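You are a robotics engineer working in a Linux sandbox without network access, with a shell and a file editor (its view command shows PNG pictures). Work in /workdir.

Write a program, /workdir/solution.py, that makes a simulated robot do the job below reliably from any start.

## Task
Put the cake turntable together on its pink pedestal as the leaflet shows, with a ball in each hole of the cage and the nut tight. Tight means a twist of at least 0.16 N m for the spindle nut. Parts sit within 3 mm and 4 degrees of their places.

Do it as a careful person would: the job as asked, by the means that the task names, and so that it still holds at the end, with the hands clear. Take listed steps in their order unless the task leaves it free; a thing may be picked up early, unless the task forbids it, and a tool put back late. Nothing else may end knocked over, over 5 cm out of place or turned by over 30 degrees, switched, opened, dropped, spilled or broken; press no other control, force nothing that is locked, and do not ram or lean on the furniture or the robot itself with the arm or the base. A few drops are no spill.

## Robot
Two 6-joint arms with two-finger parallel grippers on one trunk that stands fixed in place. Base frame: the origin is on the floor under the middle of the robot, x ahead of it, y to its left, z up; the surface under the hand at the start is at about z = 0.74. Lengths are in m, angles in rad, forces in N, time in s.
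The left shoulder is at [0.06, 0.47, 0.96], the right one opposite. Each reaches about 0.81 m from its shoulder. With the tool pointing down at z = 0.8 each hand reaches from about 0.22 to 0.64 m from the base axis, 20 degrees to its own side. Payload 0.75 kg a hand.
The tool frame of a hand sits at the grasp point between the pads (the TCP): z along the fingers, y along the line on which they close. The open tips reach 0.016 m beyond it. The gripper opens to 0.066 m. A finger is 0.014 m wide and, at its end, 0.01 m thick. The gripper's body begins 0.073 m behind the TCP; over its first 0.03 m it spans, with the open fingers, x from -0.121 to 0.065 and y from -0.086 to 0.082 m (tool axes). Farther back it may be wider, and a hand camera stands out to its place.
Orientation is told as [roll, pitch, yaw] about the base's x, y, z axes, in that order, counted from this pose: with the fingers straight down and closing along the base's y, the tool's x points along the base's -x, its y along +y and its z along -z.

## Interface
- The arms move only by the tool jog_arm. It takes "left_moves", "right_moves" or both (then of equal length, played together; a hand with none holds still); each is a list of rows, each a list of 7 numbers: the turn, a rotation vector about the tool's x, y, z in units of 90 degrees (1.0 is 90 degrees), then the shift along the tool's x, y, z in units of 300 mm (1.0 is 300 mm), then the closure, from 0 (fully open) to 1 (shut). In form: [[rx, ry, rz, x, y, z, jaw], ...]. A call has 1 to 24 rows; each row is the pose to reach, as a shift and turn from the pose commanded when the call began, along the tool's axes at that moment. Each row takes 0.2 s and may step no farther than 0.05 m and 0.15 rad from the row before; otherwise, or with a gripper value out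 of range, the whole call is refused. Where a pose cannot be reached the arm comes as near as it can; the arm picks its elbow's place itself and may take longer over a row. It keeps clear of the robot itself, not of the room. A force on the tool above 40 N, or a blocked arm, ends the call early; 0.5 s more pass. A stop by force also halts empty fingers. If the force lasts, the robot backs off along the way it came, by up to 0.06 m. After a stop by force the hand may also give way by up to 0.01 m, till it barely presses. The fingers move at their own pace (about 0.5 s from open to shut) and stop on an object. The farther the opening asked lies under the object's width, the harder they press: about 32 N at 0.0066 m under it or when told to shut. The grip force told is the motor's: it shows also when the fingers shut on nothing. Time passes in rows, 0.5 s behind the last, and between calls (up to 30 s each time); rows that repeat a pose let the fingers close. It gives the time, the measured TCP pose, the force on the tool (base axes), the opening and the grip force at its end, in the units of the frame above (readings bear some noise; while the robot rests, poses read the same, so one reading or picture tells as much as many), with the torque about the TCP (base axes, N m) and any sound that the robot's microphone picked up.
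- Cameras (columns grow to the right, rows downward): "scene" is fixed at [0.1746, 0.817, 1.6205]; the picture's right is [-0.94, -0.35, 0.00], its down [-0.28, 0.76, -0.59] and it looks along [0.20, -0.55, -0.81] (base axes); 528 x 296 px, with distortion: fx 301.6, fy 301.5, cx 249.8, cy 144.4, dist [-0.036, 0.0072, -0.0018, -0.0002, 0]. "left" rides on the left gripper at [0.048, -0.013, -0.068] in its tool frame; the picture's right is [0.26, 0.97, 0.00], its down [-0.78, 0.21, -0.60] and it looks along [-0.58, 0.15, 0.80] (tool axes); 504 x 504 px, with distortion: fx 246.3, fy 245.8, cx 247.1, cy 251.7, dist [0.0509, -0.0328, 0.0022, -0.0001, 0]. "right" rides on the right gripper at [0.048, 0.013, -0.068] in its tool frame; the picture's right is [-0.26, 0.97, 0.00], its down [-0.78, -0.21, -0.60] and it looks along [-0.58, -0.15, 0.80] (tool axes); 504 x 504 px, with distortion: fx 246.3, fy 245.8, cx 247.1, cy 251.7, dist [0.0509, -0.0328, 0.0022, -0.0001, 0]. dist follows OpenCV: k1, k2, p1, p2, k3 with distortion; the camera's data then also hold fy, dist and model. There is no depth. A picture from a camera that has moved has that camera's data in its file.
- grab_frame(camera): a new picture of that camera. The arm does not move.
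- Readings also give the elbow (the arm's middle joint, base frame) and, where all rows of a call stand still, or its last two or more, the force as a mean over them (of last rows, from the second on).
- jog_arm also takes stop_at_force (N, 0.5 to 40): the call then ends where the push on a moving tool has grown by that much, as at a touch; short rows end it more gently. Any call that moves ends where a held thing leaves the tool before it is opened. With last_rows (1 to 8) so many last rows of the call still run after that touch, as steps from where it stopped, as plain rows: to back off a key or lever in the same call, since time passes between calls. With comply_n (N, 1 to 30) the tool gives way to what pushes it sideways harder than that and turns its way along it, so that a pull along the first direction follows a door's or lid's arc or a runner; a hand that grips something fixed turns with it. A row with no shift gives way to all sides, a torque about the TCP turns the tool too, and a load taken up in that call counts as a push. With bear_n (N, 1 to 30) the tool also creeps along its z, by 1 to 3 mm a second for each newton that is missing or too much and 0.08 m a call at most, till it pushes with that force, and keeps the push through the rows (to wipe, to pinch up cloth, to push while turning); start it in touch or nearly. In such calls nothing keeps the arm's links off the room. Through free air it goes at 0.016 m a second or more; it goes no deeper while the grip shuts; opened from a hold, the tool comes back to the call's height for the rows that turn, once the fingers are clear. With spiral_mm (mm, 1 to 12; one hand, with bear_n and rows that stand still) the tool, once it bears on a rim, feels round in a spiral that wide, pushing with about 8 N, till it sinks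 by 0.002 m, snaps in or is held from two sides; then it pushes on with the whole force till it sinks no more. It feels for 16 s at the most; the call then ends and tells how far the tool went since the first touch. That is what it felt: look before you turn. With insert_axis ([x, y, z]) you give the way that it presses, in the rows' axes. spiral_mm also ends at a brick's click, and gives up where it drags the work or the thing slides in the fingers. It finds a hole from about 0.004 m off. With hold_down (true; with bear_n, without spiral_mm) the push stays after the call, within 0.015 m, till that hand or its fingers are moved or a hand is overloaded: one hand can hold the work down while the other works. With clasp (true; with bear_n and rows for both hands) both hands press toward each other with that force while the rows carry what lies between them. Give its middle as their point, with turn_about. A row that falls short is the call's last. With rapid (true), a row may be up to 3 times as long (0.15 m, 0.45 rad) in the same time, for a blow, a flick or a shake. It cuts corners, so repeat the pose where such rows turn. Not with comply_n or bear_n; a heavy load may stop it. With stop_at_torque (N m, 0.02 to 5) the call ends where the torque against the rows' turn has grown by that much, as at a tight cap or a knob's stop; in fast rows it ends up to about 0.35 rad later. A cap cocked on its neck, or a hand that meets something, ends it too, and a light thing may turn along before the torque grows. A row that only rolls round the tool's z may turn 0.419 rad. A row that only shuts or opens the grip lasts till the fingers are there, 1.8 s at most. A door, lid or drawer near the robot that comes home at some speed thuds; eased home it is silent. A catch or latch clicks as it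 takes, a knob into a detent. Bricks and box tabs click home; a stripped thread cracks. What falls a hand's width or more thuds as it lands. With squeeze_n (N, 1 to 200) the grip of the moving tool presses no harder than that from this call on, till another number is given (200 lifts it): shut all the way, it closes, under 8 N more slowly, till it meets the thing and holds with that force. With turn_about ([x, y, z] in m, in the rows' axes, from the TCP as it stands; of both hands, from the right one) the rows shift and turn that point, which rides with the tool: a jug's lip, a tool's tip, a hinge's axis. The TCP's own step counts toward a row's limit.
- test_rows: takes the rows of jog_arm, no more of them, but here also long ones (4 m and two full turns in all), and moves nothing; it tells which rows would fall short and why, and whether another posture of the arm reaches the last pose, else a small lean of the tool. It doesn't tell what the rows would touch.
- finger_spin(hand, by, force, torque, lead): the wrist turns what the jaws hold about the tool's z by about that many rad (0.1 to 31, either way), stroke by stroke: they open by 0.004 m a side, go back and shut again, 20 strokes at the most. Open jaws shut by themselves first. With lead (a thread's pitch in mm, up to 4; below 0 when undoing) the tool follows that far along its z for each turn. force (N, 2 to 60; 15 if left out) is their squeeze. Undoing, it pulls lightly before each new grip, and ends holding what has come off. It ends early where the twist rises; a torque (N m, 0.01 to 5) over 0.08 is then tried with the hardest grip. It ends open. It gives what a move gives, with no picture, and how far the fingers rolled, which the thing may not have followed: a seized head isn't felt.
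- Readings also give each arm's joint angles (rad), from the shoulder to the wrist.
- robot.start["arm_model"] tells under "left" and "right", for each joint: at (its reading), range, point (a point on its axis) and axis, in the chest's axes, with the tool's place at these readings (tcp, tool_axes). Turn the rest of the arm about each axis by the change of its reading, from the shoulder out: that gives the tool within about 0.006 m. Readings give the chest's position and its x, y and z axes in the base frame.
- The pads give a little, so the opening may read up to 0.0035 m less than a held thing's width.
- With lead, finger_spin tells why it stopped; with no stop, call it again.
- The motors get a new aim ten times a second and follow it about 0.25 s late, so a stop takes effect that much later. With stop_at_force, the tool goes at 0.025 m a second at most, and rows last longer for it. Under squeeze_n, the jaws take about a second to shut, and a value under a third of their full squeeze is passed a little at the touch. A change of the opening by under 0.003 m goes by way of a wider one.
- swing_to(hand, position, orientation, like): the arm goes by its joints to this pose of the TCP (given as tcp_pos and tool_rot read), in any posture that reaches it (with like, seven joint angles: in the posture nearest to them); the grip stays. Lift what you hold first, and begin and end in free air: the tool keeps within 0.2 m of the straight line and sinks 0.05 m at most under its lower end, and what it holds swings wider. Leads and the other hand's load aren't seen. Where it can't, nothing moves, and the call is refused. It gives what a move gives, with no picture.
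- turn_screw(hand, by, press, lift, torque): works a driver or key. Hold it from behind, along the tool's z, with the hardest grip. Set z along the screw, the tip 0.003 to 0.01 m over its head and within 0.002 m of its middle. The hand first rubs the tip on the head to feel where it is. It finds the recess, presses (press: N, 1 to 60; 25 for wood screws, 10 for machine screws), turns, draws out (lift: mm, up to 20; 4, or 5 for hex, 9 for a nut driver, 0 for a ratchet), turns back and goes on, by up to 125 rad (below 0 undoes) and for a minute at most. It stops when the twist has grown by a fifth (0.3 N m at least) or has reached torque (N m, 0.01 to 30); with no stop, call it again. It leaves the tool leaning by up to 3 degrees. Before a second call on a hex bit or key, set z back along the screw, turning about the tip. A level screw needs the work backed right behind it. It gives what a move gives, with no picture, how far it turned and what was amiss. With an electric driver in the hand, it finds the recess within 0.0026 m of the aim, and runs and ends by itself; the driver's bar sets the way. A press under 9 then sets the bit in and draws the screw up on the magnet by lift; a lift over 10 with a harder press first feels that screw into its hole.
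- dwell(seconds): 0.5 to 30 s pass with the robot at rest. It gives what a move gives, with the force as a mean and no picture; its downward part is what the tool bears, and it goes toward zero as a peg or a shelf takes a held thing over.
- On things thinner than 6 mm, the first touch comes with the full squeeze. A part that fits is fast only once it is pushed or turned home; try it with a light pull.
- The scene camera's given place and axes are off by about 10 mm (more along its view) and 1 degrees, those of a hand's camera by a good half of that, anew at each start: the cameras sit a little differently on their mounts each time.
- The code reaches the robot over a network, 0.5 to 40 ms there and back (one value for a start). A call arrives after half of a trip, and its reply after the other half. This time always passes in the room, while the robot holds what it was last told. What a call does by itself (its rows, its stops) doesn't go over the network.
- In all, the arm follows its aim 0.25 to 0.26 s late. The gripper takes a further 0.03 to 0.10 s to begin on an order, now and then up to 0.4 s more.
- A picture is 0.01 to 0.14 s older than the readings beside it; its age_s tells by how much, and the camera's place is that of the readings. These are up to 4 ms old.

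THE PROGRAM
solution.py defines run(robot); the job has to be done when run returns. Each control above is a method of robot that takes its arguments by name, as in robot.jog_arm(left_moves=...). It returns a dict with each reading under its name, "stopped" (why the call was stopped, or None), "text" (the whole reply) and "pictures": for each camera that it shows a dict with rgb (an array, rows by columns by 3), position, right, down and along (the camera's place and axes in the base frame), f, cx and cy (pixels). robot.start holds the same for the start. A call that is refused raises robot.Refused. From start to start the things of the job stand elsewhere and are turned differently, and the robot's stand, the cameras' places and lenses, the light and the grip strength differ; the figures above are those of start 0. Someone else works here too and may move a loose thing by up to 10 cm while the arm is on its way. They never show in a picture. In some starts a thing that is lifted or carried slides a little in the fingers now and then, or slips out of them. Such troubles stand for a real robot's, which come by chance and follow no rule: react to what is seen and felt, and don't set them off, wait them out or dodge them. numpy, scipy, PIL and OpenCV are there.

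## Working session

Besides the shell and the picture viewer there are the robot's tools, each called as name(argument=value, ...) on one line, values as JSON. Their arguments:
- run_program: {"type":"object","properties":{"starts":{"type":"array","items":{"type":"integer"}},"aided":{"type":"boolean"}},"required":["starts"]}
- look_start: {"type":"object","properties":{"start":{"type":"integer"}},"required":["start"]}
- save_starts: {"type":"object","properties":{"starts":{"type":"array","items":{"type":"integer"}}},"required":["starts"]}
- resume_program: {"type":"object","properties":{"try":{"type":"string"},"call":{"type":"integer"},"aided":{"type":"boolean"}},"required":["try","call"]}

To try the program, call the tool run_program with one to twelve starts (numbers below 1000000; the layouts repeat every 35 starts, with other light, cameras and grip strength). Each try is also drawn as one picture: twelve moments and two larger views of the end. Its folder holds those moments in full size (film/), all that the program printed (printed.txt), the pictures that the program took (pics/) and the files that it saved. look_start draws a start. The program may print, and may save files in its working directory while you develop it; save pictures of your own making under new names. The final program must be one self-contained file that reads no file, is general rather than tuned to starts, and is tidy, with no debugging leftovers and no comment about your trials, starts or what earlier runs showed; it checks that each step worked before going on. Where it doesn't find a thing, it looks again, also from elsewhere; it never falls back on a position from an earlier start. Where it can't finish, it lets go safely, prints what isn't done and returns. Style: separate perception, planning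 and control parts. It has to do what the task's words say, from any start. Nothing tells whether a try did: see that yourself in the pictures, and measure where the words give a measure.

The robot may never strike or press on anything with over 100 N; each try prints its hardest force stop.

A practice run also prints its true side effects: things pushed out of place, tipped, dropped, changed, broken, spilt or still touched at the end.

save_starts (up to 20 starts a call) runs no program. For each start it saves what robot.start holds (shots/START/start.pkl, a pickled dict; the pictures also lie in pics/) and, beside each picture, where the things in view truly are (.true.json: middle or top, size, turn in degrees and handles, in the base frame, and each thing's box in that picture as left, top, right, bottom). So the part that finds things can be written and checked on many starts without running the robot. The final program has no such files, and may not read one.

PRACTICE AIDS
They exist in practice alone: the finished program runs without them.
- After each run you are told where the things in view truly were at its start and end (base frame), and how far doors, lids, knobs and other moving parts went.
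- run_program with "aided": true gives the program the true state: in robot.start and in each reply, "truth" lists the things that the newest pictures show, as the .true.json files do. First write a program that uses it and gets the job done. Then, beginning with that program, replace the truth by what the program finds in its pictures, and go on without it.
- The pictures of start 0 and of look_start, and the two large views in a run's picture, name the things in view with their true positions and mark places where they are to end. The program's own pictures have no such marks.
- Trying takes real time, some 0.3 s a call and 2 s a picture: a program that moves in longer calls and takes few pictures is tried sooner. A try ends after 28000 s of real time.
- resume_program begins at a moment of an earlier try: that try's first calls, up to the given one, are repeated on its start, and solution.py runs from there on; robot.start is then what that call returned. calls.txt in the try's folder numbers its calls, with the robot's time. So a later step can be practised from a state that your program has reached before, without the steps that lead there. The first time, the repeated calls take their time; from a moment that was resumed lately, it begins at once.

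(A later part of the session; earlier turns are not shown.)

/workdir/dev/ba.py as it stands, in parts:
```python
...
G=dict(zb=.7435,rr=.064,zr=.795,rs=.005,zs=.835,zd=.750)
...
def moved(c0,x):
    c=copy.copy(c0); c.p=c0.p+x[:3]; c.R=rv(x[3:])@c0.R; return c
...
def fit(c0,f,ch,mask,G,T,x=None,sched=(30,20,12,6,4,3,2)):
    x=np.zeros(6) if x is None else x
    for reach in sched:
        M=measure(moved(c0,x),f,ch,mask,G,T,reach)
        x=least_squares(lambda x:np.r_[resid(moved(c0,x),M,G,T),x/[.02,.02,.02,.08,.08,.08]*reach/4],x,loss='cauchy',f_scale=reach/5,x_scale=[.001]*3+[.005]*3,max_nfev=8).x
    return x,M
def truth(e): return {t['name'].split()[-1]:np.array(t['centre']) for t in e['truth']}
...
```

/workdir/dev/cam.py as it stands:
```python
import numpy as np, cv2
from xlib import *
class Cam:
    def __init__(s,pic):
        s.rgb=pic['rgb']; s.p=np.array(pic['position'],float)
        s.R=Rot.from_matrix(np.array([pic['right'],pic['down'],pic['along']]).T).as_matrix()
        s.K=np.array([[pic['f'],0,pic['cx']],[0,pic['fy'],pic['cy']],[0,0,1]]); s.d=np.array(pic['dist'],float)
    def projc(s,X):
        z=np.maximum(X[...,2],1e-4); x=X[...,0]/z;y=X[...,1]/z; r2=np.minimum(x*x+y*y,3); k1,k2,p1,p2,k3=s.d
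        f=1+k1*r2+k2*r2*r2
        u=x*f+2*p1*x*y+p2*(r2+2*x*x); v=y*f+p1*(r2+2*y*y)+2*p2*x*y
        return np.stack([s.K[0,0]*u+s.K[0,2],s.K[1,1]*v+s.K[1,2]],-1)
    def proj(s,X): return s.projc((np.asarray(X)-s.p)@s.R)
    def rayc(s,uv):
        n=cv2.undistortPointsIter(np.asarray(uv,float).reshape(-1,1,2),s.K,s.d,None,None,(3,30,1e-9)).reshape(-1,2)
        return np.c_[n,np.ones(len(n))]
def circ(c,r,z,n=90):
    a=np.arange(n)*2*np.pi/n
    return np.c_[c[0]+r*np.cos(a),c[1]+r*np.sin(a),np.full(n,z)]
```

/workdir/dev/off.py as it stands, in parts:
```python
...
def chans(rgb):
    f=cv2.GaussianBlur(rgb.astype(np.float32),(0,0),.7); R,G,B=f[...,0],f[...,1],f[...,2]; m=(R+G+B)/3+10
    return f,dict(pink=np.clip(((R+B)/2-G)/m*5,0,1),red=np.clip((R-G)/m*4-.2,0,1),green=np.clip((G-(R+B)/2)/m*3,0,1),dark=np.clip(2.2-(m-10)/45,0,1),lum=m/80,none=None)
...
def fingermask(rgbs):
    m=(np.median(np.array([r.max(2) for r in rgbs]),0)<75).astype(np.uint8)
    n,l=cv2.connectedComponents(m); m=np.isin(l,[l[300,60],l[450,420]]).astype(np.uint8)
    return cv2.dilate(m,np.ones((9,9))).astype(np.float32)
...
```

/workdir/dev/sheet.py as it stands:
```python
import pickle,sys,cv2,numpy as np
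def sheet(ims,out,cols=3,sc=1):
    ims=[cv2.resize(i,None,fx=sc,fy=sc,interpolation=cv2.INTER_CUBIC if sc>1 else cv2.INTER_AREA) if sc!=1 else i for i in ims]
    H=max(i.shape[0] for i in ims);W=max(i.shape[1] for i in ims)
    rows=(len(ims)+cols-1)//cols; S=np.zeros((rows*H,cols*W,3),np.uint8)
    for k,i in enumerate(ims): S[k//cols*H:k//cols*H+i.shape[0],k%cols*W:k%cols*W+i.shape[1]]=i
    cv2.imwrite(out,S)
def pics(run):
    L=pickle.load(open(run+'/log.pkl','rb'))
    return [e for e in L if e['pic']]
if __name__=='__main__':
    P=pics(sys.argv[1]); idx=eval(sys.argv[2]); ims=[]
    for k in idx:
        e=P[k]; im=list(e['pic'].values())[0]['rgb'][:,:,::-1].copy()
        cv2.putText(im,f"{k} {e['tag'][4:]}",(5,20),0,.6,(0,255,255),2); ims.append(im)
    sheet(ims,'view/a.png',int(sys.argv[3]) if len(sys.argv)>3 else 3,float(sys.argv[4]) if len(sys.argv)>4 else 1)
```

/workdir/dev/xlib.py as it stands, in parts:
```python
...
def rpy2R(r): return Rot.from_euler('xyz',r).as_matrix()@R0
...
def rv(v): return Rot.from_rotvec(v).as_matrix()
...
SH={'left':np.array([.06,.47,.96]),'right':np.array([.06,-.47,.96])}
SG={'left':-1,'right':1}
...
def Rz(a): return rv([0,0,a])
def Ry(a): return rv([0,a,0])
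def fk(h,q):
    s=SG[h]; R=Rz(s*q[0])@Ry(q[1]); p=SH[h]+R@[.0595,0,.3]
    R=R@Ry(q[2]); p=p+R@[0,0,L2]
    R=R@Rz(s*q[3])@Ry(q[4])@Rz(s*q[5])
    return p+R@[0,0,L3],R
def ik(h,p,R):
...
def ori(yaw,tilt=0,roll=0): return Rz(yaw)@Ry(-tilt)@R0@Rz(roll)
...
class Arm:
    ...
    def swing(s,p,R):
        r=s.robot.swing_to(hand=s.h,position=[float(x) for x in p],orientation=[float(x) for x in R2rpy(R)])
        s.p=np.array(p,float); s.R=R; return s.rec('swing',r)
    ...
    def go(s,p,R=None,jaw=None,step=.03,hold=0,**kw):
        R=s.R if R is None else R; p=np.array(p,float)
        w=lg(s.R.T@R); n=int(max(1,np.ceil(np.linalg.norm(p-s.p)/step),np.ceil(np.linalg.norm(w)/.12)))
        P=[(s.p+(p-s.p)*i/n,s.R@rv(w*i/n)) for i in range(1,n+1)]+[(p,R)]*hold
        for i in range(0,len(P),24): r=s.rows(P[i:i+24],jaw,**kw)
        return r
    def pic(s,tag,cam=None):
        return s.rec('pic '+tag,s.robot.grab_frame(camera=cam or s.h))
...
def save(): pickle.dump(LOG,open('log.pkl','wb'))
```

View /workdir/view/a.png

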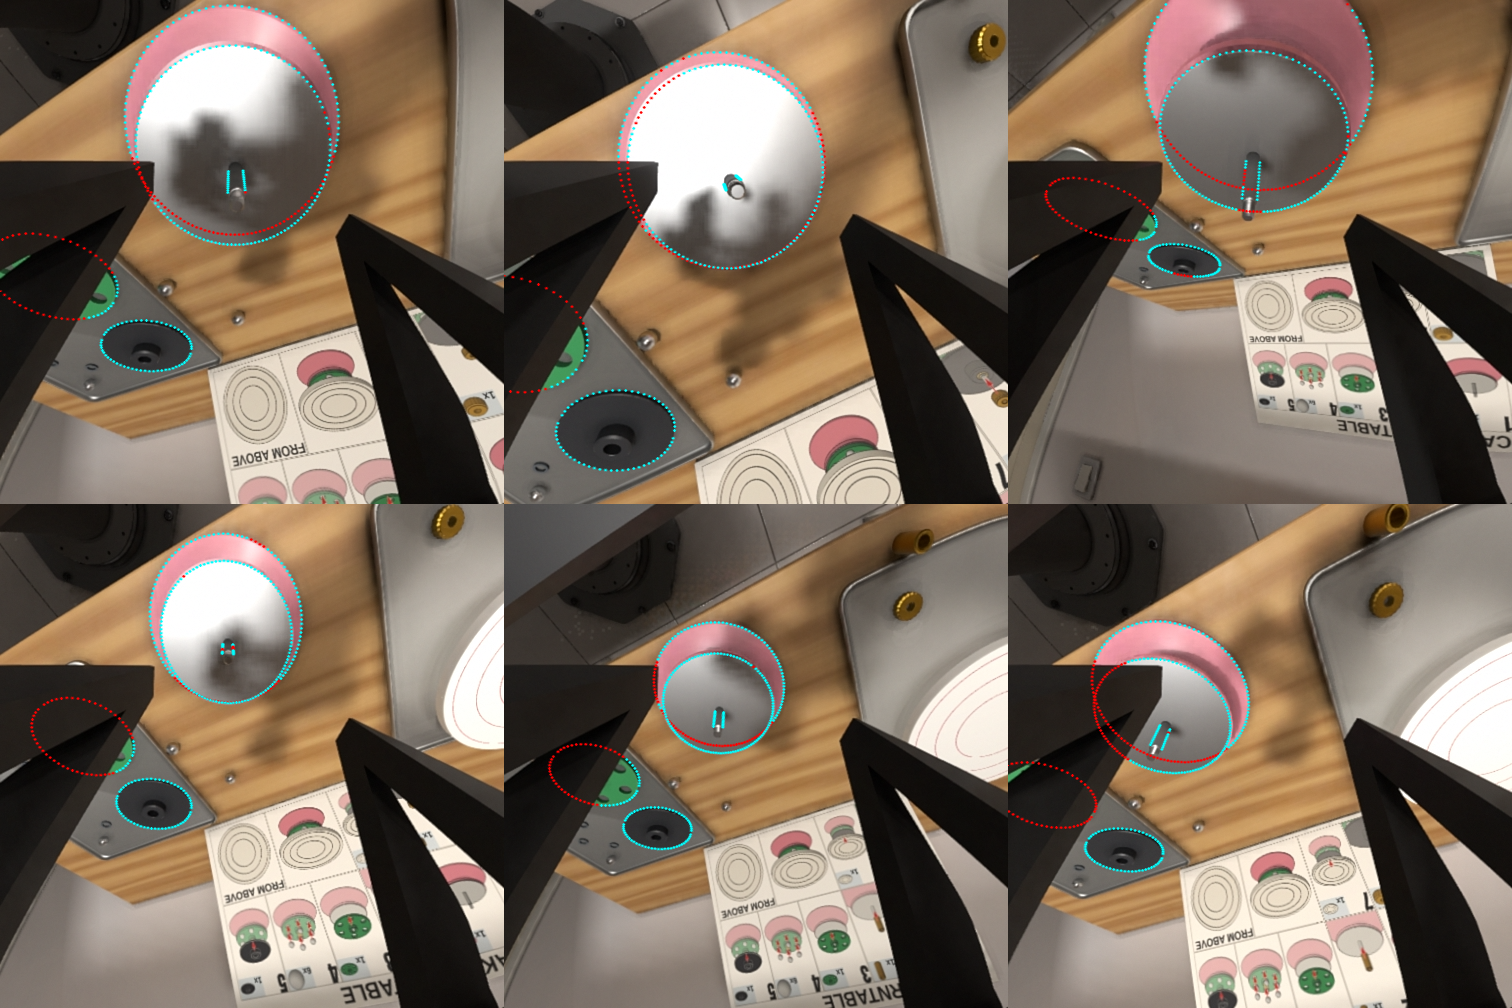

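```bash
cd /workdir; export OMP_NUM_THREADS=1 OPENBLAS_NUM_THREADS=1; cat > dev/ba2.py <<'E'
from ba import *
G.update(zb=.7478,rr=.06425,zr=.7941,zd=.7487)
run=sys.argv[1]
P=pics(run); cams=[Cam(e['pic']['left']) for e in P]; mask=fingermask([c.rgb for c in cams]); T=truth(P[0])
x=None; out=[]
for k,e in enumerate(P):
    f,ch=chans(cams[k].rgb); x,M=fit(cams[k],f,ch,mask,G,T,x,(30,20,12,6,4,3,2) if k==0 or k>72 else (6,3,2))
    r=e['r']; p=np.array(r['left_tcp_pos']); R=rpy2R(r['left_tool_rot']); c=moved(cams[k],x)
    dp=c.p+rv(x[3:])@(p-cams[k].p)-p
    out.append((p,R,dp,x[3:],cams[k].p,cams[k].R,c.p,c.R))
    if k%int(sys.argv[2])==0 or k>72: print(k,e['tag'][4:],'p',p*1e3,'p-cmd',(p-e['p'])*1e3,'dp',dp*1e3,'dr',x[3:]*57.3,'cam',R.T@(cams[k].p-p)*1e3)
pickle.dump(out,open(run+'/err.pkl','wb'))
E
python3 dev/ba2.py runs/006_start0 2 > /tmp/a.txt & python3 dev/ba2.py runs/006_start31 6 > /tmp/b.txt; wait; cat /tmp/a.txt /tmp/b.txt
```

```text
0 0 p [323.3 270.1 903. ] p-cmd [ 0.25 -0.96 -2.  ] dp [ 9.31 -5.42 -6.26] dr [ 2.09 -2.54 -2.87] cam [ 47.77 -12.4  -67.54]
2 v4 p [324.7 274.  902.1] p-cmd [-0.76 -0.25 -2.9 ] dp [ 9.15 -5.34 -6.26] dr [ 2.17 -2.52 -2.89] cam [ 47.58 -12.34 -67.56]
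4 v10 p [328.2 279.4 901.8] p-cmd [-0.88  0.36 -3.2 ] dp [ 9.2  -5.33 -6.1 ] dr [ 2.21 -2.5  -2.9 ] cam [ 47.64 -12.26 -67.46]
6 v12 p [329.7 281.9 901.7] p-cmd [-0.59  1.26 -3.3 ] dp [ 9.46 -5.22 -6.37] dr [ 2.17 -2.42 -2.9 ] cam [ 47.93 -12.37 -67.5 ]
8 v8 p [327.2 278.9 901.5] p-cmd [-0.67  1.46 -3.5 ] dp [ 9.07 -5.26 -6.38] dr [ 2.17 -2.5  -2.9 ] cam [ 47.55 -12.21 -67.6 ]
10 v0 p [322.2 272.8 901.1] p-cmd [-0.85  1.74 -3.9 ] dp [ 9.37 -5.41 -6.12] dr [ 2.1  -2.49 -2.89] cam [ 47.59 -12.27 -67.41]
12 v-8 p [316.8 265.9 901. ] p-cmd [-1.42  1.22 -4.  ] dp [ 9.35 -5.57 -6.47] dr [ 2.04 -2.5  -2.88] cam [ 47.78 -11.98 -67.68]
14 v-4 p [318.4 268.1 901.1] p-cmd [-2.24  0.23 -3.9 ] dp [ 9.22 -5.55 -6.55] dr [ 2.05 -2.54 -2.89] cam [ 47.54 -12.17 -67.63]
16 u2 p [321.1 271.6 901.2] p-cmd [-3.54  1.74 -3.8 ] dp [ 9.62 -5.4  -6.28] dr [ 2.08 -2.47 -2.91] cam [ 47.72 -12.43 -67.53]
18 u6 p [324.5 269.5 900.5] p-cmd [-3.33  2.06 -4.5 ] dp [ 9.07 -5.67 -6.46] dr [ 2.1  -2.52 -2.89] cam [ 47.73 -11.98 -67.29]
20 u14 p [330.  265.2 900.9] p-cmd [-4.21  2.58 -4.1 ] dp [ 9.43 -5.54 -6.26] dr [ 2.12 -2.52 -2.87] cam [ 47.85 -12.24 -67.54]
22 u10 p [329.9 265.3 900.8] p-cmd [-1.12  0.27 -4.2 ] dp [ 9.43 -5.6  -6.29] dr [ 2.14 -2.54 -2.87] cam [ 47.85 -12.24 -67.54]
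24 u4 p [324.4 268.9 897. ] p-cmd [-1.84  0.25 -8.  ] dp [ 9.34 -5.51 -6.56] dr [ 2.06 -2.53 -2.92] cam [ 47.8  -12.12 -67.42]
26 u-4 p [317.5 274.6 896.5] p-cmd [-2.36  1.12 -8.5 ] dp [ 9.39 -5.43 -6.56] dr [ 2.05 -2.5  -2.94] cam [ 47.55 -12.38 -67.58]
28 u-6 p [314.5 276.5 896.6] p-cmd [-3.76  1.82 -8.4 ] dp [ 9.52 -5.18 -6.51] dr [ 2.02 -2.47 -2.95] cam [ 47.81 -12.2  -67.57]
30 u0 p [318.  273.9 899.4] p-cmd [-5.05  2.84 -5.6 ] dp [ 9.32 -5.26 -6.44] dr [ 2.08 -2.49 -2.92] cam [ 47.63 -12.39 -67.54]
32 z4 p [318.6 273.9 902.3] p-cmd [-4.45  2.84 -6.7 ] dp [ 9.51 -5.2  -6.29] dr [ 2.11 -2.54 -2.91] cam [ 47.45 -12.75 -67.41]
34 z10 p [318.2 274.3 904.5] p-cmd [ -4.85   3.24 -10.5 ] dp [ 9.38 -5.16 -6.39] dr [ 2.15 -2.55 -2.87] cam [ 47.96 -12.4  -67.5 ]
36 z12 p [318.3 274.1 907.8] p-cmd [-4.75  3.04 -9.2 ] dp [ 9.33 -5.16 -6.44] dr [ 2.16 -2.57 -2.83] cam [ 47.58 -12.24 -67.51]
38 z8 p [319.7 273.2 907.9] p-cmd [-3.35  2.14 -5.1 ] dp [ 9.45 -5.2  -6.51] dr [ 2.15 -2.56 -2.8 ] cam [ 47.61 -12.41 -67.72]
40 z0 p [322.4 271.1 905.1] p-cmd [-0.65  0.04  0.1 ] dp [ 9.46 -5.61 -6.19] dr [ 2.1  -2.49 -2.84] cam [ 47.92 -12.19 -67.46]
42 z-8 p [322.3 271.2 897.5] p-cmd [-0.75  0.14  0.5 ] dp [ 9.09 -5.64 -6.44] dr [ 2.06 -2.53 -2.93] cam [ 47.86 -12.27 -67.56]
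44 z-4 p [321.  271.5 897.3] p-cmd [-2.05  0.44 -3.7 ] dp [ 9.3  -5.34 -6.32] dr [ 2.02 -2.46 -2.93] cam [ 47.38 -12.14 -67.58]
46 r0 0.03 p [319.7 273.7 897.8] p-cmd [-3.35  2.64 -7.2 ] dp [ 8.98 -5.31 -7.  ] dr [ 2.12 -2.49 -2.91] cam [ 47.74 -12.42 -67.74]
48 r0 0.15 p [319.6 272.3 900.3] p-cmd [-3.45  1.24 -4.7 ] dp [ 7.28 -5.04 -7.99] dr [ 2.34 -2.39 -2.83] cam [ 47.68 -11.93 -67.52]
50 r0 0.06 p [319.5 273.7 898.3] p-cmd [-3.55  2.64 -6.7 ] dp [ 8.48 -5.03 -7.25] dr [ 2.23 -2.51 -2.9 ] cam [ 47.53 -12.63 -67.86]
52 r0 -0.1 p [320.3 273.3 899.1] p-cmd [-2.75  2.24 -5.9 ] dp [10.21 -5.68 -5.38] dr [ 1.94 -2.6  -2.99] cam [ 47.47 -12.42 -67.57]
54 r0 0 p [320.3 273.1 898.5] p-cmd [-2.75  2.04 -6.5 ] dp [ 9.3  -5.55 -6.27] dr [ 2.08 -2.52 -2.92] cam [ 47.68 -12.29 -67.36]
56 r1 0.08 p [319.5 273.6 899.9] p-cmd [-3.55  2.54 -5.1 ] dp [ 9.46 -4.81 -7.06] dr [ 2.11 -2.48 -2.94] cam [ 47.72 -12.39 -67.6 ]
58 r1 0.12 p [321.8 272.2 898.9] p-cmd [-1.25  1.14 -6.1 ] dp [ 9.13 -4.09 -7.97] dr [ 2.12 -2.53 -2.93] cam [ 47.62 -12.58 -67.93]
60 r1 0 p [322.4 271.7 897.4] p-cmd [-0.65  0.64 -7.6 ] dp [ 9.28 -5.27 -6.33] dr [ 2.1  -2.52 -2.94] cam [ 47.57 -12.78 -67.36]
62 r1 -0.05 p [318.7 274.3 899. ] p-cmd [-4.35  3.24 -6.  ] dp [ 9.19 -5.75 -6.03] dr [ 2.05 -2.54 -2.91] cam [ 47.54 -12.32 -67.6 ]
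64 r2 0.03 p [318.8 275.  900.4] p-cmd [-4.25  3.94 -4.6 ] dp [ 9.48 -5.5  -6.42] dr [ 2.06 -2.47 -2.92] cam [ 47.95 -12.46 -67.54]
66 r2 0.15 p [319.2 274.9 899.9] p-cmd [-3.85  3.84 -5.1 ] dp [ 8.72 -6.45 -6.63] dr [ 2.01 -2.52 -2.92] cam [ 48.01 -12.35 -67.74]
68 r2 0.06 p [319.7 273.6 900.4] p-cmd [-3.35  2.54 -4.6 ] dp [ 9.08 -5.69 -6.53] dr [ 2.04 -2.51 -2.88] cam [ 47.89 -12.47 -67.54]
70 r2 -0.1 p [320.1 273.4 900.6] p-cmd [-2.95  2.34 -4.4 ] dp [ 9.85 -4.75 -6.2 ] dr [ 2.11 -2.48 -2.9 ] cam [ 48.03 -12.02 -67.39]
72 r2 0 p [320.6 273.2 900.6] p-cmd [-2.45  2.14 -4.4 ] dp [ 9.39 -5.34 -6.33] dr [ 2.07 -2.48 -2.89] cam [ 47.68 -12.28 -67.66]
73 tilt-0.3 p [344.1 256.4 898.2] p-cmd [-2.88  3.43 -6.8 ] dp [ 8.73 -3.01 -9.08] dr [ 2.17 -2.47 -2.83] cam [ 47.72 -12.42 -67.39]
74 tilt-0.15 p [334.4 263.5 895.9] p-cmd [-0.61  1.48 -9.1 ] dp [ 8.86 -3.89 -8.19] dr [ 2.18 -2.56 -2.88] cam [ 47.79 -12.52 -67.54]
75 tilt0.15 p [310.  279.9 898.1] p-cmd [-1.08 -0.21 -6.9 ] dp [ 9.18 -6.74 -4.94] dr [ 2.   -2.57 -2.96] cam [ 47.9  -12.69 -67.18]
76 tilt0.3 p [298.6 289.3 899.3] p-cmd [-0.52  0.14 -5.7 ] dp [ 8.74 -8.16 -3.43] dr [ 1.94 -2.5  -3.  ] cam [ 47.86 -12.42 -67.64]
77 tilt0.45 p [287.3 298.5 900.9] p-cmd [ 0.14  0.29 -4.1 ] dp [ 8.24 -9.83 -1.6 ] dr [ 1.88 -2.49 -3.02] cam [ 48.16 -12.18 -67.52]
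78 far p [321.  273.3 999.6] p-cmd [-2.05  2.24 -5.4 ] dp [11.51 -3.88 -5.12] dr [ 2.38 -2.54 -1.86] cam [ 47.92 -12.42 -67.37]
79 far p [ 259.8  319.6 1000.7] p-cmd [ 0.56  0.28 -4.3 ] dp [11.28 -3.06 -4.32] dr [ 2.47 -2.65 -1.85] cam [ 47.9  -12.16 -67.5 ]
80 far p [293.9 365.6 954.7] p-cmd [-1.53 -1.58 -0.3 ] dp [ 9.55 -2.24 -4.44] dr [ 2.94 -2.23 -2.44] cam [ 47.91 -12.72 -67.36]
81 far p [244.2 256.9 950. ] p-cmd [-2.78  3.53 -5.  ] dp [10.83 -5.48 -6.1 ] dr [ 1.78 -3.09 -2.43] cam [ 47.64 -12.44 -67.49]
82 far p [318.8 275.6 900.1] p-cmd [-4.25  4.54 -4.9 ] dp [ 9.58 -5.05 -6.46] dr [ 2.08 -2.48 -2.92] cam [ 47.7  -12.5  -67.44]
0 0 p [423.5 299.  903.8] p-cmd [-2.39  0.51 -1.2 ] dp [-3.04  1.03  0.23] dr [ 1.54  1.98 -0.04] cam [ 47.25 -12.39 -67.65]
6 v12 p [428.6 311.5 901.2] p-cmd [-2.38  2.15 -3.8 ] dp [-4.02  1.26  0.28] dr [ 1.53  2.01 -0.07] cam [ 47.24 -12.67 -67.51]
12 v-8 p [420.2 292.9 900.3] p-cmd [-2.3   1.65 -4.7 ] dp [-2.4   0.66  0.51] dr [ 1.61  1.94 -0.09] cam [ 47.36 -12.22 -67.51]
18 u6 p [426.8 297.7 899.4] p-cmd [-4.52  1.76 -5.6 ] dp [-2.99  1.26  0.25] dr [ 1.55  1.95 -0.05] cam [ 47.26 -12.59 -67.77]
24 u4 p [426.2 298.2 892.4] p-cmd [ -3.31   1.41 -12.6 ] dp [-3.04  1.1   0.26] dr [ 1.4   1.98 -0.05] cam [ 47.39 -12.4  -67.55]
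30 u0 p [421.6 300.4 899.6] p-cmd [-4.29  1.91 -5.4 ] dp [-3.39  0.8  -0.03] dr [ 1.51  1.95 -0.1 ] cam [ 47.17 -12.51 -67.83]
36 z12 p [421.6 300.3 906.4] p-cmd [ -4.29   1.81 -10.6 ] dp [-3.    0.48  0.57] dr [ 1.5   2.   -0.09] cam [ 47.51 -12.08 -67.61]
42 z-8 p [424.1 299.  895.4] p-cmd [-1.79  0.51 -1.6 ] dp [-3.13  1.08  0.16] dr [ 1.52  1.97 -0.06] cam [ 47.28 -12.35 -67.45]
48 r0 0.15 p [422.7 300.3 899.7] p-cmd [-3.19  1.81 -5.3 ] dp [-2.63  1.64  0.44] dr [ 1.16  1.51 -4.62] cam [ 47.27 -12.37 -67.33]
54 r0 0 p [423.  300.3 896.6] p-cmd [-2.89  1.81 -8.4 ] dp [-3.05  1.1   0.23] dr [ 1.52  2.01 -0.06] cam [ 47.   -12.7  -67.55]
60 r1 0 p [423.4 299.7 894. ] p-cmd [ -2.49   1.21 -11.  ] dp [-2.97  0.83  0.33] dr [ 1.41  1.98 -0.04] cam [ 47.25 -12.4  -67.59]
66 r2 0.15 p [421.9 300.2 899.9] p-cmd [-3.99  1.71 -5.1 ] dp [-3.26  1.1   0.41] dr [ 1.54  1.92 -0.1 ] cam [ 47.24 -12.26 -67.6 ]
72 r2 0 p [422.5 300.2 899.9] p-cmd [-3.39  1.71 -5.1 ] dp [-3.07  0.73  0.25] dr [ 1.56  2.01 -0.08] cam [ 47.17 -12.24 -67.61]
73 tilt-0.3 p [450.2 287.7 900.7] p-cmd [-2.85  1.94 -4.3 ] dp [-1.09  2.7   3.58] dr [0.48 2.37 0.04] cam [ 47.29 -12.64 -67.83]
74 tilt-0.15 p [436.1 294.  892.6] p-cmd [ -3.37   1.88 -12.4 ] dp [-2.34  1.85  1.79] dr [0.86 2.23 0.02] cam [ 47.26 -12.26 -67.49]
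75 tilt0.15 p [410.  306.6 894.1] p-cmd [ -2.31   1.74 -10.9 ] dp [-3.6   0.01 -1.3 ] dr [ 2.05  1.79 -0.21] cam [ 47.2  -12.47 -67.55]
76 tilt0.3 p [395.3 313.6 896.2] p-cmd [-3.43  2.38 -8.8 ] dp [-3.25  2.52 -3.96] dr [ 2.43  0.97 -4.1 ] cam [ 47.49 -12.26 -67.68]
77 tilt0.45 p [382.2 319.7 896.8] p-cmd [-2.95  2.11 -8.2 ] dp [-3.26  2.6  -5.59] dr [ 2.98  0.64 -4.14] cam [ 47.28 -12.54 -67.57]
78 far p [425.4 299.3 997.3] p-cmd [-0.49  0.81 -7.7 ] dp [-1.7   1.34  1.23] dr [ 1.99  1.91 -4.39] cam [ 47.04 -12.37 -67.73]
79 far p [355.1 331.6 996.5] p-cmd [ 1.65 -0.84 -8.5 ] dp [-1.69  1.47  1.98] dr [ 1.93  2.01 -4.29] cam [ 47.51 -12.34 -67.31]
80 far p [378.5 386.7 952.2] p-cmd [-0.42 -0.07 -2.8 ] dp [-7.43 -3.54  2.27] dr [ 1.65  2.61 -0.91] cam [ 47.13 -12.58 -67.77]
81 far p [352.1 268.1 950.9] p-cmd [-3.05  2.72 -4.1 ] dp [-3.42  1.81 -1.02] dr [ 2.44  1.14 -4.13] cam [ 47.33 -12.39 -67.59]
82 far p [419.3 301.1 898.5] p-cmd [-6.59  2.61 -6.5 ] dp [-3.11  0.69  0.47] dr [ 1.57  1.97 -0.08] cam [ 47.2  -12.47 -67.26]
```

```bash
cd /workdir
cat > dev/x4.py <<'E'
def run(robot):
  try:
    L=Arm(robot,'left'); Rr=Arm(robot,'right'); rng=np.random.default_rng(int(robot.start['left_tcp_pos'][0]*1e4))
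    Rr.swing([.3,-.4,1.05],ori(.2))
    def probe(A,p,R):
        h=A.h; q=ik(h,p,R)
        if q is None or q[2]<.45: return
        s=rng.choice([-1,1],6)
        A.go(*fk(h,q-s*.05)); A.go(p,R,tag='m0'); A.go(p,R,tag='m1'); 
        A.go(*fk(h,q+s*.05)); A.go(p,R,hold=2,tag='m2')
    for A,a0,a1 in((L,-.7,.5),(Rr,-.2,.5)):
        for i in range(14 if A is L else 8):
            r=rng.uniform(.28,.66); a=rng.uniform(a0,a1); z=rng.uniform(.92,1.0)
            if r>.52: a=rng.uniform(.45,.6) if A is L else rng.uniform(0,.4)
            t=max(rng.uniform(-.2,.3),np.arcsin(np.clip((r-.56)/.2,-1,1)))
            probe(A,np.r_[SH[A.h][:2]+r*np.array([np.cos(a),np.sin(a)]),z],ori(a+rng.uniform(-.5,.5),t))
        if A is L: L.go([.35,.45,1.0],ori(0))
    if robot.start['truth'][0]['centre'][0]<.34:
        Rr.go([.33,-.08,.95],ori(1.0,.8))
        for j,yaw in((0,-1.57),(.7,-1.57),(.7,0),(.7,-.8)):
            L.go([.40,.12,.93],ori(yaw+.0),jaw=j,hold=2); L.pic('grip',cam='right'); 
        L.pic('sc',cam='scene')
  finally: save()
E
cat dev/xlib.py dev/x4.py > solution.py
```

```text
(no output)
```

run_program(starts=[0,5,21], aided=true)

```text
start 0: the program ran to its end; ended at 131 s after 102 calls; force stops 0; side effects: none; picture: runs/007_start0/film.png
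truly, at the start (base frame, m): turntable pedestal middle [0.339, 0.259, 0.794], turned 121.0 degrees; brass bush middle [0.279, 0.496, 0.761], turned -35.0 degrees; ball cage middle [0.38, 0.01, 0.753], turned -90.0 degrees; steel ball middle [0.403, -0.073, 0.753], turned -52.0 degrees; steel ball middle [0.54, 0.161, 0.749], turned -116.0 degrees; steel ball middle [0.445, 0.112, 0.749], turned 119.0 degrees; steel ball middle [0.425, -0.061, 0.753], turned -113.0 degrees; steel ball middle [0.57, -0.13, 0.753], turned -156.0 degrees; steel ball middle [0.386, -0.168, 0.753], turned -80.0 degrees; bearing disc middle [0.54, 0.01, 0.754], turned -90.0 degrees; turntable platter middle [0.505, 0.565, 0.789], turned -90.0 degrees; spindle nut middle [0.338, 0.494, 0.75], turned -76.0 degrees; bearing tray middle [0.46, -0.045, 0.746], turned -90.0 degrees; turntable leaflet middle [0.742, 0.26, 0.873], turned -90.0 degrees
truly, at the end (base frame, m): turntable pedestal middle [0.339, 0.259, 0.794], turned 121.0 degrees; brass bush middle [0.279, 0.496, 0.761], turned -35.0 degrees; ball cage middle [0.38, 0.01, 0.753], turned -90.0 degrees; steel ball middle [0.403, -0.073, 0.753], turned -52.0 degrees; steel ball middle [0.54, 0.161, 0.749], turned -116.0 degrees; steel ball middle [0.445, 0.112, 0.749], turned 119.0 degrees; steel ball middle [0.425, -0.061, 0.753], turned -113.0 degrees; steel ball middle [0.57, -0.13, 0.753], turned -156.0 degrees; bearing disc middle [0.54, 0.01, 0.754], turned -90.0 degrees; turntable platter middle [0.505, 0.565, 0.789], turned -90.0 degrees; spindle nut middle [0.338, 0.494, 0.75], turned -76.0 degrees; bearing tray middle [0.46, -0.045, 0.746], turned -90.0 degrees; turntable leaflet middle [0.742, 0.26, 0.873], turned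 -90.0 degrees

start 5: the program ran to its end; ended at 142 s after 112 calls; force stops 0; side effects: none; picture: runs/007_start5/film.png
truly, at the start (base frame, m): turntable pedestal middle [0.514, 0.181, 0.794], turned -129.0 degrees; brass bush middle [0.344, 0.315, 0.761], turned 25.0 degrees; ball cage middle [0.38, -0.09, 0.753], turned -90.0 degrees; steel ball middle [0.436, -0.217, 0.753], turned 74.0 degrees; steel ball middle [0.339, 0.094, 0.749], turned -161.0 degrees; steel ball middle [0.28, -0.104, 0.749], turned 68.0 degrees; steel ball middle [0.295, 0.101, 0.749], turned -84.0 degrees; steel ball middle [0.386, -0.34, 0.749], turned 25.0 degrees; steel ball middle [0.278, -0.238, 0.749], turned -76.0 degrees; bearing disc middle [0.54, -0.09, 0.754], turned -90.0 degrees; turntable platter middle [0.505, 0.465, 0.789], turned -90.0 degrees; spindle nut middle [0.354, 0.54, 0.75], turned 124.0 degrees; bearing tray middle [0.46, -0.145, 0.746], turned -90.0 degrees; platter tray middle [0.46, 0.465, 0.772], turned -90.0 degrees; turntable leaflet middle [0.75, 0.213, 0.873], turned -90.0 degrees
truly, at the end (base frame, m): turntable pedestal middle [0.514, 0.181, 0.794], turned -129.0 degrees; brass bush middle [0.344, 0.315, 0.761], turned 25.0 degrees; ball cage middle [0.38, -0.09, 0.753], turned -90.0 degrees; steel ball middle [0.436, -0.217, 0.753], turned 74.0 degrees; steel ball middle [0.339, 0.094, 0.749], turned -161.0 degrees; steel ball middle [0.28, -0.104, 0.749], turned 68.0 degrees; steel ball middle [0.295, 0.101, 0.749], turned -84.0 degrees; steel ball middle [0.386, -0.34, 0.749], turned 25.0 degrees; steel ball middle [0.278, -0.238, 0.749], turned -76.0 degrees; bearing disc middle [0.54, -0.09, 0.754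], turned -90.0 degrees; turntable platter middle [0.505, 0.465, 0.789], turned -90.0 degrees; spindle nut middle [0.354, 0.54, 0.75], turned 124.0 degrees; platter tray middle [0.46, 0.465, 0.772], turned -90.0 degrees; bearing tray middle [0.46, -0.145, 0.746], turned -90.0 degrees

start 21: the program ran to its end; ended at 144 s after 112 calls; force stops 0; side effects: none; picture: runs/007_start21/film.png
truly, at the start (base frame, m): turntable pedestal middle [0.562, 0.203, 0.794], turned -87.0 degrees; brass bush middle [0.455, 0.357, 0.761], turned -107.0 degrees; ball cage middle [0.43, 0.01, 0.753], turned -90.0 degrees; steel ball middle [0.338, 0.189, 0.749], turned -38.0 degrees; steel ball middle [0.544, -0.136, 0.756], turned -2.0 degrees; steel ball middle [0.518, -0.08, 0.753], turned 60.0 degrees; steel ball middle [0.316, -0.158, 0.749], turned -128.0 degrees; steel ball middle [0.448, -0.254, 0.749], turned -156.0 degrees; steel ball middle [0.39, 0.18, 0.749], turned -111.0 degrees; bearing disc middle [0.59, 0.01, 0.754], turned -90.0 degrees; turntable platter middle [0.426, 0.682, 0.763], turned -113.0 degrees; spindle nut middle [0.391, 0.274, 0.746], turned 6.0 degrees; bearing tray middle [0.51, -0.045, 0.746], turned -90.0 degrees
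truly, at the end (base frame, m): turntable pedestal middle [0.562, 0.203, 0.794], turned -87.0 degrees; brass bush middle [0.455, 0.357, 0.761], turned -107.0 degrees; ball cage middle [0.43, 0.01, 0.753], turned -90.0 degrees; steel ball middle [0.338, 0.189, 0.749], turned -38.0 degrees; steel ball middle [0.544, -0.136, 0.756], turned -2.0 degrees; steel ball middle [0.518, -0.08, 0.753], turned 60.0 degrees; steel ball middle [0.316, -0.158, 0.749], turned -128.0 degrees; steel ball middle [0.448, -0.254, 0.749], turned -156.0 degrees; steel ball middle [0.39, 0.18, 0.749], turned -111.0 degrees; bearing disc middle [0.59, 0.01, 0.754], turned -90.0 degrees; turntable platter middle [0.426, 0.682, 0.763], turned -113.0 degrees; spindle nut middle [0.391, 0.274, 0.746], turned 6.0 degrees; platter tray middle [0.502, 0.597, 0.772], turned -88.0 degrees; bearing tray middle [0.51, -0.045, 0.746], turned -90.0 degrees
```

```bash
cd /workdir; cat > dev/lag.py <<'E'
import sys; sys.path.insert(0,'dev')
from xlib import *
np.set_printoptions(precision=1,suppress=True,linewidth=200)
D=[]
for st in (0,5,21):
    L=pickle.load(open(f'runs/007_start{st}/log.pkl','rb')); prev={}
    for e in L:
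        if e['pic']: continue
        h=e['h']; r=e['r']; qc=ik(h,e['p'],e['R']); qm=ik(h,np.array(r[h+'_tcp_pos']),rpy2R(r[h+'_tool_rot']))
        if qc is None or qm is None: continue
        if e['tag'] in('m0','m2'): s=np.sign(qc-prev[h])
        if e['tag'] in('m0','m1','m2'): D.append((st,h,e['tag'],s,qc,qm-qc))
        prev[h]=qc
def feats(q):
    a=q[1]+A1; b=q[1]+q[2]; R=Ry(b)@Rz(q[3])@Ry(q[4]); tz=R[:,2]
    return np.sin(a),np.sin(b),tz[0]
for j in range(6):
  for st in (0,5,21):
    for h in ('left','right'):
        o=[]
        for tag in('m0','m1','m2'):
            d=[x for x in D if x[0]==st and x[1]==h and x[2]==tag]
            s=np.array([x[3][j] for x in d]); e=np.array([x[5][j] for x in d])*1e3
            o.append(f"{tag} up {e[s>0].mean():6.1f}±{e[s>0].std():4.1f} dn {e[s<0].mean():6.1f}±{e[s<0].std():4.1f}")
        if j in(1,2) or st==0 or h=='left': print(j,st,h[0],' | '.join(o))
for j in (1,2,4):
    for sg in (1,-1):
        d=[x for x in D if x[2]!='m0' and x[3][j]==sg]
        A=np.array([np.r_[1,feats(x[4])] for x in d]); y=np.array([x[5][j] for x in d])*1e3
        if j==2: A[:,1]=0
        if j==4: A[:,1:3]=0
        c=np.linalg.lstsq(A,y,rcond=None)[0]; print(j,sg,c,(y-A@c).std())
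E
python3 dev/lag.py;  python3 dev/sheet.py runs/007_start0 "range(0,4)" 4
```

```text
0 0 l m0 up   -3.1± 3.2 dn   -3.3± 5.4 | m1 up   -2.8± 3.4 dn   -3.3± 5.5 | m2 up   -2.8± 4.3 dn   -3.6± 3.0
0 0 r m0 up    0.5± 1.4 dn    1.9± 1.9 | m1 up    0.8± 1.5 dn    1.7± 1.1 | m2 up   -0.2± 3.7 dn    1.8± 6.0
0 5 l m0 up   -2.3± 1.4 dn   -1.6± 2.0 | m1 up   -1.9± 2.0 dn   -1.5± 2.4 | m2 up   -2.3± 3.7 dn   -0.6± 2.3
0 21 l m0 up   -1.0± 4.8 dn    0.5± 2.6 | m1 up   -0.9± 4.7 dn    0.2± 2.7 | m2 up   -1.0± 3.3 dn   -2.0± 2.7
1 0 l m0 up   -1.9± 6.6 dn   16.1± 8.0 | m1 up   -1.6± 5.9 dn   15.4± 8.4 | m2 up   -2.7± 3.8 dn   24.9±12.0
1 0 r m0 up    7.8± 7.1 dn   35.5± 1.5 | m1 up    8.1± 5.9 dn   32.9± 1.8 | m2 up   13.2± 3.7 dn   33.3±12.8
1 5 l m0 up   -5.9± 6.9 dn   21.7± 6.0 | m1 up   -5.7± 5.6 dn   20.7± 6.2 | m2 up    0.1± 9.8 dn   20.2± 8.8
1 5 r m0 up    6.9± 2.4 dn   31.0± 5.4 | m1 up    7.9± 2.5 dn   30.1± 4.9 | m2 up    5.9± 3.8 dn   27.5± 7.8
1 21 l m0 up   -2.1± 8.8 dn   44.9± 0.0 | m1 up   -1.0± 8.6 dn   43.1± 0.0 | m2 up   -9.9± 0.0 dn   24.9±12.0
1 21 r m0 up    4.4± 7.9 dn   30.5±12.4 | m1 up    5.5± 9.4 dn   29.0±11.4 | m2 up    0.2± 1.3 dn   32.9± 3.5
2 0 l m0 up    2.6± 7.8 dn   12.3± 4.8 | m1 up    3.3± 7.7 dn   11.9± 4.0 | m2 up   -3.7±10.9 dn    7.8± 8.3
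2 0 r m0 up   -5.6± 5.2 dn   12.1±11.2 | m1 up   -4.3± 4.1 dn   12.8± 9.2 | m2 up   -7.0±16.0 dn   18.4± 0.4
2 5 l m0 up  -12.1± 3.6 dn   23.0± 9.4 | m1 up   -8.4± 2.4 dn   20.4± 8.2 | m2 up   -2.7±10.3 dn    5.0± 7.9
2 5 r m0 up   -2.6± 4.8 dn   15.9± 5.5 | m1 up   -1.5± 5.3 dn   14.9± 5.7 | m2 up    2.8± 4.7 dn   16.1± 1.6
2 21 l m0 up    8.0±14.3 dn    6.8±13.1 | m1 up   11.0±15.6 dn    5.0±12.9 | m2 up   -1.0±15.7 dn   16.6±19.0
2 21 r m0 up    0.4± 7.9 dn   10.7± 8.9 | m1 up   -0.0± 9.6 dn   10.5± 9.3 | m2 up    6.1±10.8 dn   10.5± 2.5
3 0 l m0 up   10.5± 6.1 dn   19.4± 7.7 | m1 up   11.3± 6.1 dn   18.2± 6.8 | m2 up   12.0± 7.0 dn   16.5± 5.9
3 0 r m0 up   -1.6± 0.0 dn    3.3± 3.1 | m1 up   -0.4± 0.0 dn    2.0± 2.3 | m2 up   -5.2± 2.4 dn    1.0± 0.0
3 5 l m0 up    9.3± 4.9 dn   10.8± 7.8 | m1 up   11.0± 4.6 dn   10.0± 8.6 | m2 up    5.6± 8.6 dn   17.0± 6.7
3 21 l m0 up    8.3± 6.4 dn   17.6± 4.4 | m1 up    9.2± 7.2 dn   16.6± 3.8 | m2 up   11.0± 5.1 dn   13.9± 5.5
4 0 l m0 up   -7.1± 2.9 dn   -1.3± 7.1 | m1 up   -5.7± 3.5 dn   -4.0± 5.8 | m2 up   -4.9± 4.9 dn    3.6± 7.8
4 0 r m0 up   -1.6± 7.0 dn    8.7± 4.0 | m1 up   -0.7± 7.0 dn    7.4± 1.7 | m2 up   -7.6± 5.4 dn    9.1±10.2
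4 5 l m0 up   -6.4± 8.6 dn    1.4± 5.4 | m1 up   -4.6± 6.8 dn   -1.6± 4.1 | m2 up   -6.0± 6.5 dn    4.1± 6.9
4 21 l m0 up   -4.4± 9.6 dn    6.1± 4.0 | m1 up   -3.8± 9.7 dn    5.2± 4.6 | m2 up   -2.6± 3.2 dn    1.0±10.7
5 0 l m0 up   -8.8± 7.5 dn   -1.0± 4.6 | m1 up   -8.6± 7.9 dn   -1.8± 3.7 | m2 up   -5.6± 3.2 dn   -3.6± 5.1
5 0 r m0 up   -3.7± 2.8 dn    3.6± 0.7 | m1 up   -2.0± 3.9 dn    3.8± 2.7 | m2 up   -1.5± 4.4 dn    2.8± 2.7
5 5 l m0 up   -4.5± 3.7 dn   -0.9± 3.5 | m1 up   -4.2± 3.2 dn   -0.9± 3.6 | m2 up   -5.3± 3.9 dn    0.1± 3.9
5 21 l m0 up   -6.8± 4.0 dn    0.7± 6.4 | m1 up   -6.6± 4.1 dn    0.5± 6.8 | m2 up   -7.4± 3.5 dn    1.2± 4.1
1 1 [-11.8  11.9   6.2   5.2] 7.536637895503457
1 -1 [ 36.8  31.9 -28.3  -3.5] 7.4748172589937
2 1 [-43.5   0.   44.8  -2.3] 11.959380098573803
2 -1 [12.9  0.  -0.9  1.2] 10.948468790743961
4 1 [-4.9  0.   0.   8.1] 6.170902444493198
4 -1 [2.2 0.  0.  1.4] 7.466501905981361
```

View /workdir/view/a.png

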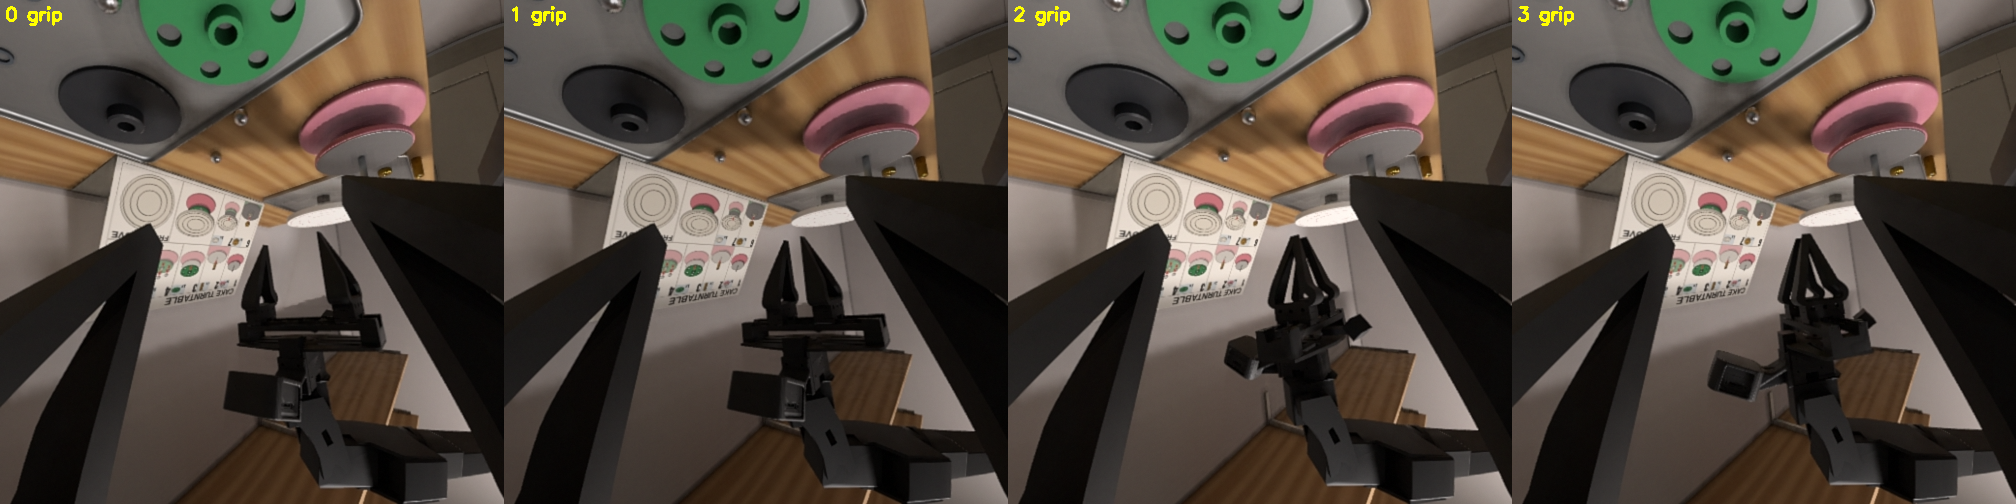

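```bash
cd /workdir; cat > dev/lag.py <<'E'
import sys; sys.path.insert(0,'dev')
from xlib import *
from scipy.optimize import least_squares
np.set_printoptions(precision=1,suppress=True,linewidth=200)
Ls={st:pickle.load(open(f'runs/007_start{st}/log.pkl','rb')) for st in (0,5,21)}
S={st:pickle.load(open(f'shots/{st}/start.pkl','rb')) for st in Ls}
def data(x):
  D=[]
  for i,(st,L) in enumerate(Ls.items()):
    prev={}; p0=np.array(S[st]['left_tcp_pos']); E=rv(x[6*i+3:6*i+6]); 
    for e in L:
        if e['pic']: continue
        h=e['h']; r=e['r']; p,R=e['p'],e['R']
        if h=='left': p=p0+x[6*i:6*i+3]+E@(p-p0); R=E@R
        qc=ik(h,p,R); qm=np.array(r[h+'_joint angles'])[[0,1,3,4,5,6]]
        if qc is None: qc=qm
        if e['tag'] in('m0','m2'): s=np.sign(qc-prev[h])
        if e['tag'] in('m0','m1','m2'): D.append((st,h,e['tag'],s,qc,qm-qc))
        prev[h]=qc
  return D
def feats(h,q):
    a=q[1]+A1; b=q[1]+q[2]; s=SG[h]; M=Ry(b)@Rz(s*q[3]); R=M@Ry(q[4]); tz=R[:,2]; g=np.cross(tz,[0,0,-1])
    return [[],[np.sin(a),np.sin(b),tz[0]],[np.sin(b),tz[0]],[s*g@Ry(b)[:,2]],[g@M[:,1]],[]]
def res(x,pr=False):
    D=[d for d in data(x) if d[2]!='m0']; o=[]; F=[feats(d[1],d[4]) for d in D]
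    for j in range(6):
        A=np.array([np.r_[1,f[j],d[3][j],np.array(f[j])*d[3][j]*(j in(1,2))] for d,f in zip(D,F)]); y=np.array([d[5][j] for d in D])*1e3
        c=np.linalg.lstsq(A,y,rcond=None)[0]; o.append(y-A@c)
        if pr: print(j,c,'res',o[-1].std().round(2),'band res by start/hand',[round(float(np.mean([r*d[3][j] for r,d in zip(o[-1],D) if d[0]==st and d[1]==h])),1) for st in Ls for h in('left','right')],'mean',[round(float(np.mean([r for r,d in zip(o[-1],D) if d[0]==st and d[1]==h])),1) for st in Ls for h in('left','right')])
    return np.concatenate(o)
x=np.tile([0,0,.005,-.012,-.011,0],3)
r=least_squares(res,x,x_scale=.001,diff_step=None,max_nfev=4); print(r.x*1e3); res(r.x,True)
for d in data(r.x)[:18]: print(d[2],d[3].astype(int),d[4]*57.3,d[5]*1e3)
E
python3 dev/lag.py
```

```text
[  0.8  -0.3   7.5 -13.5 -17.    1.6   0.8  -0.7   7.4 -10.8 -16.8   0.6  -1.9   0.3   6.1 -10.2  -8.9  -2.3]
0 [ 0.7 -0.3] res 3.6 band res by start/hand [0.7, -0.5, -0.3, -0.8, 0.2, 0.0] mean [0.0, 0.5, 0.0, -0.4, -0.0, 0.0]
1 [ -7.5  14.4  19.5   1.3 -26.7  -9.7  19.5   4.3] res 5.78 band res by start/hand [0.5, 1.3, 0.6, 1.2, -1.5, -1.4] mean [0.3, 1.9, -0.2, -1.0, 0.4, -1.2]
2 [  0.4   7.1  -3.4 -29.5  24.2  -1.6] res 10.96 band res by start/hand [1.7, -4.8, -3.5, -1.2, 2.8, 3.4] mean [0.6, -3.5, -0.1, 0.8, 1.0, -0.6]
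3 [ 0.2 15.1 -2.6  0. ] res 2.55 band res by start/hand [0.2, -0.8, -0.2, 0.7, -0.1, 0.1] mean [-0.1, -0.9, -0.1, -0.5, 1.1, -0.5]
4 [-0.2  7.3 -3.3  0. ] res 6.42 band res by start/hand [0.3, -3.2, 0.0, 0.9, 0.3, 0.5] mean [0.6, 3.5, -0.0, 1.0, -2.6, -0.1]
5 [-0.4 -2.7] res 4.16 band res by start/hand [0.6, -0.7, 0.8, -0.0, -1.2, 0.4] mean [-0.7, 0.4, -0.5, -1.0, 1.5, 0.0]
m0 [-1 -1  1 -1  1 -1] [-32.2  27.9  72.7   6.   66.6 -21.2] [-0.7 37.4 -4.5  3.   0.4  5.2]
m1 [-1 -1  1 -1  1 -1] [-32.2  27.9  72.7   6.   66.6 -21.2] [-0.7 37.4 -4.5  3.   2.4  5.2]
m2 [ 1  1 -1  1 -1  1] [-32.2  27.9  72.7   6.   66.6 -21.2] [ 4.3  8.4 11.5 -2.   9.4  0.2]
m0 [-1 -1 -1 -1 -1 -1] [ -4.2 -12.  118.5  -1.9  65.1  19.9] [ 3.7 21.9 15.6  2.6  1.8  4.2]
m1 [-1 -1 -1 -1 -1 -1] [ -4.2 -12.  118.5  -1.9  65.1  19.9] [ 3.7 21.9 13.6  2.6 -0.2  2.2]
m2 [1 1 1 1 1 1] [ -4.2 -12.  118.5  -1.9  65.1  19.9] [-5.3  6.9 -3.4 -3.4 -3.2 -2.8]
m0 [ 1 -1  1  1  1 -1] [14.1 23.2 71.3 -0.9 81.5 26.1] [ 4.  33.1  4.9 -1.7 -8.4  4.1]
m1 [ 1 -1  1  1  1 -1] [14.1 23.2 71.3 -0.9 81.5 26.1] [ 4.  31.1  4.9 -0.7 -3.4  1.1]
m2 [-1  1 -1 -1 -1  1] [14.1 23.2 71.3 -0.9 81.5 26.1] [ 2.  14.1  4.9  5.3 10.6 -2.9]
m0 [-1 -1 -1  1 -1  1] [ -0.4  -1.4 107.9  -2.7  64.6  22.9] [ -6.8  19.2  22.6  -0.6   1.2 -13.2]
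m1 [-1 -1 -1  1 -1  1] [ -0.4  -1.4 107.9  -2.7  64.6  22.9] [ -6.8  19.2  20.6   1.4   1.2 -13.2]
m2 [ 1  1  1 -1  1 -1] [ -0.4  -1.4 107.9  -2.7  64.6  22.9] [-1.8  3.2 -0.4  6.4 -1.8 -0.2]
m0 [ 1  1 -1 -1  1 -1] [-15.3  31.1  57.6   1.6 100.2   3.5] [-2.4  5.6 13.8  9.3  0.2  1.8]
m1 [ 1  1 -1 -1  1 -1] [-15.3  31.1  57.6   1.6 100.2   3.5] [-2.4  5.6 13.8  3.3  0.2  1.8]
m2 [-1 -1  1  1 -1  1] [-15.3  31.1  57.6   1.6 100.2   3.5] [ -0.4  26.6  20.8  -3.7 -10.8  -3.2]
m0 [ 1 -1  1  1 -1  1] [-22.8   6.  104.6   1.3  65.2  -1.6] [-3.  19.7 15.7 -5.3 -7.  -9.6]
m1 [ 1 -1  1  1 -1  1] [-22.8   6.  104.6   1.3  65.2  -1.6] [-3.  17.7 15.7 -1.3 -9.  -9.6]
m2 [-1  1 -1 -1  1 -1] [-22.8   6.  104.6   1.3  65.2  -1.6] [-3.   5.7 17.7  0.7 -5.  -2.6]
```

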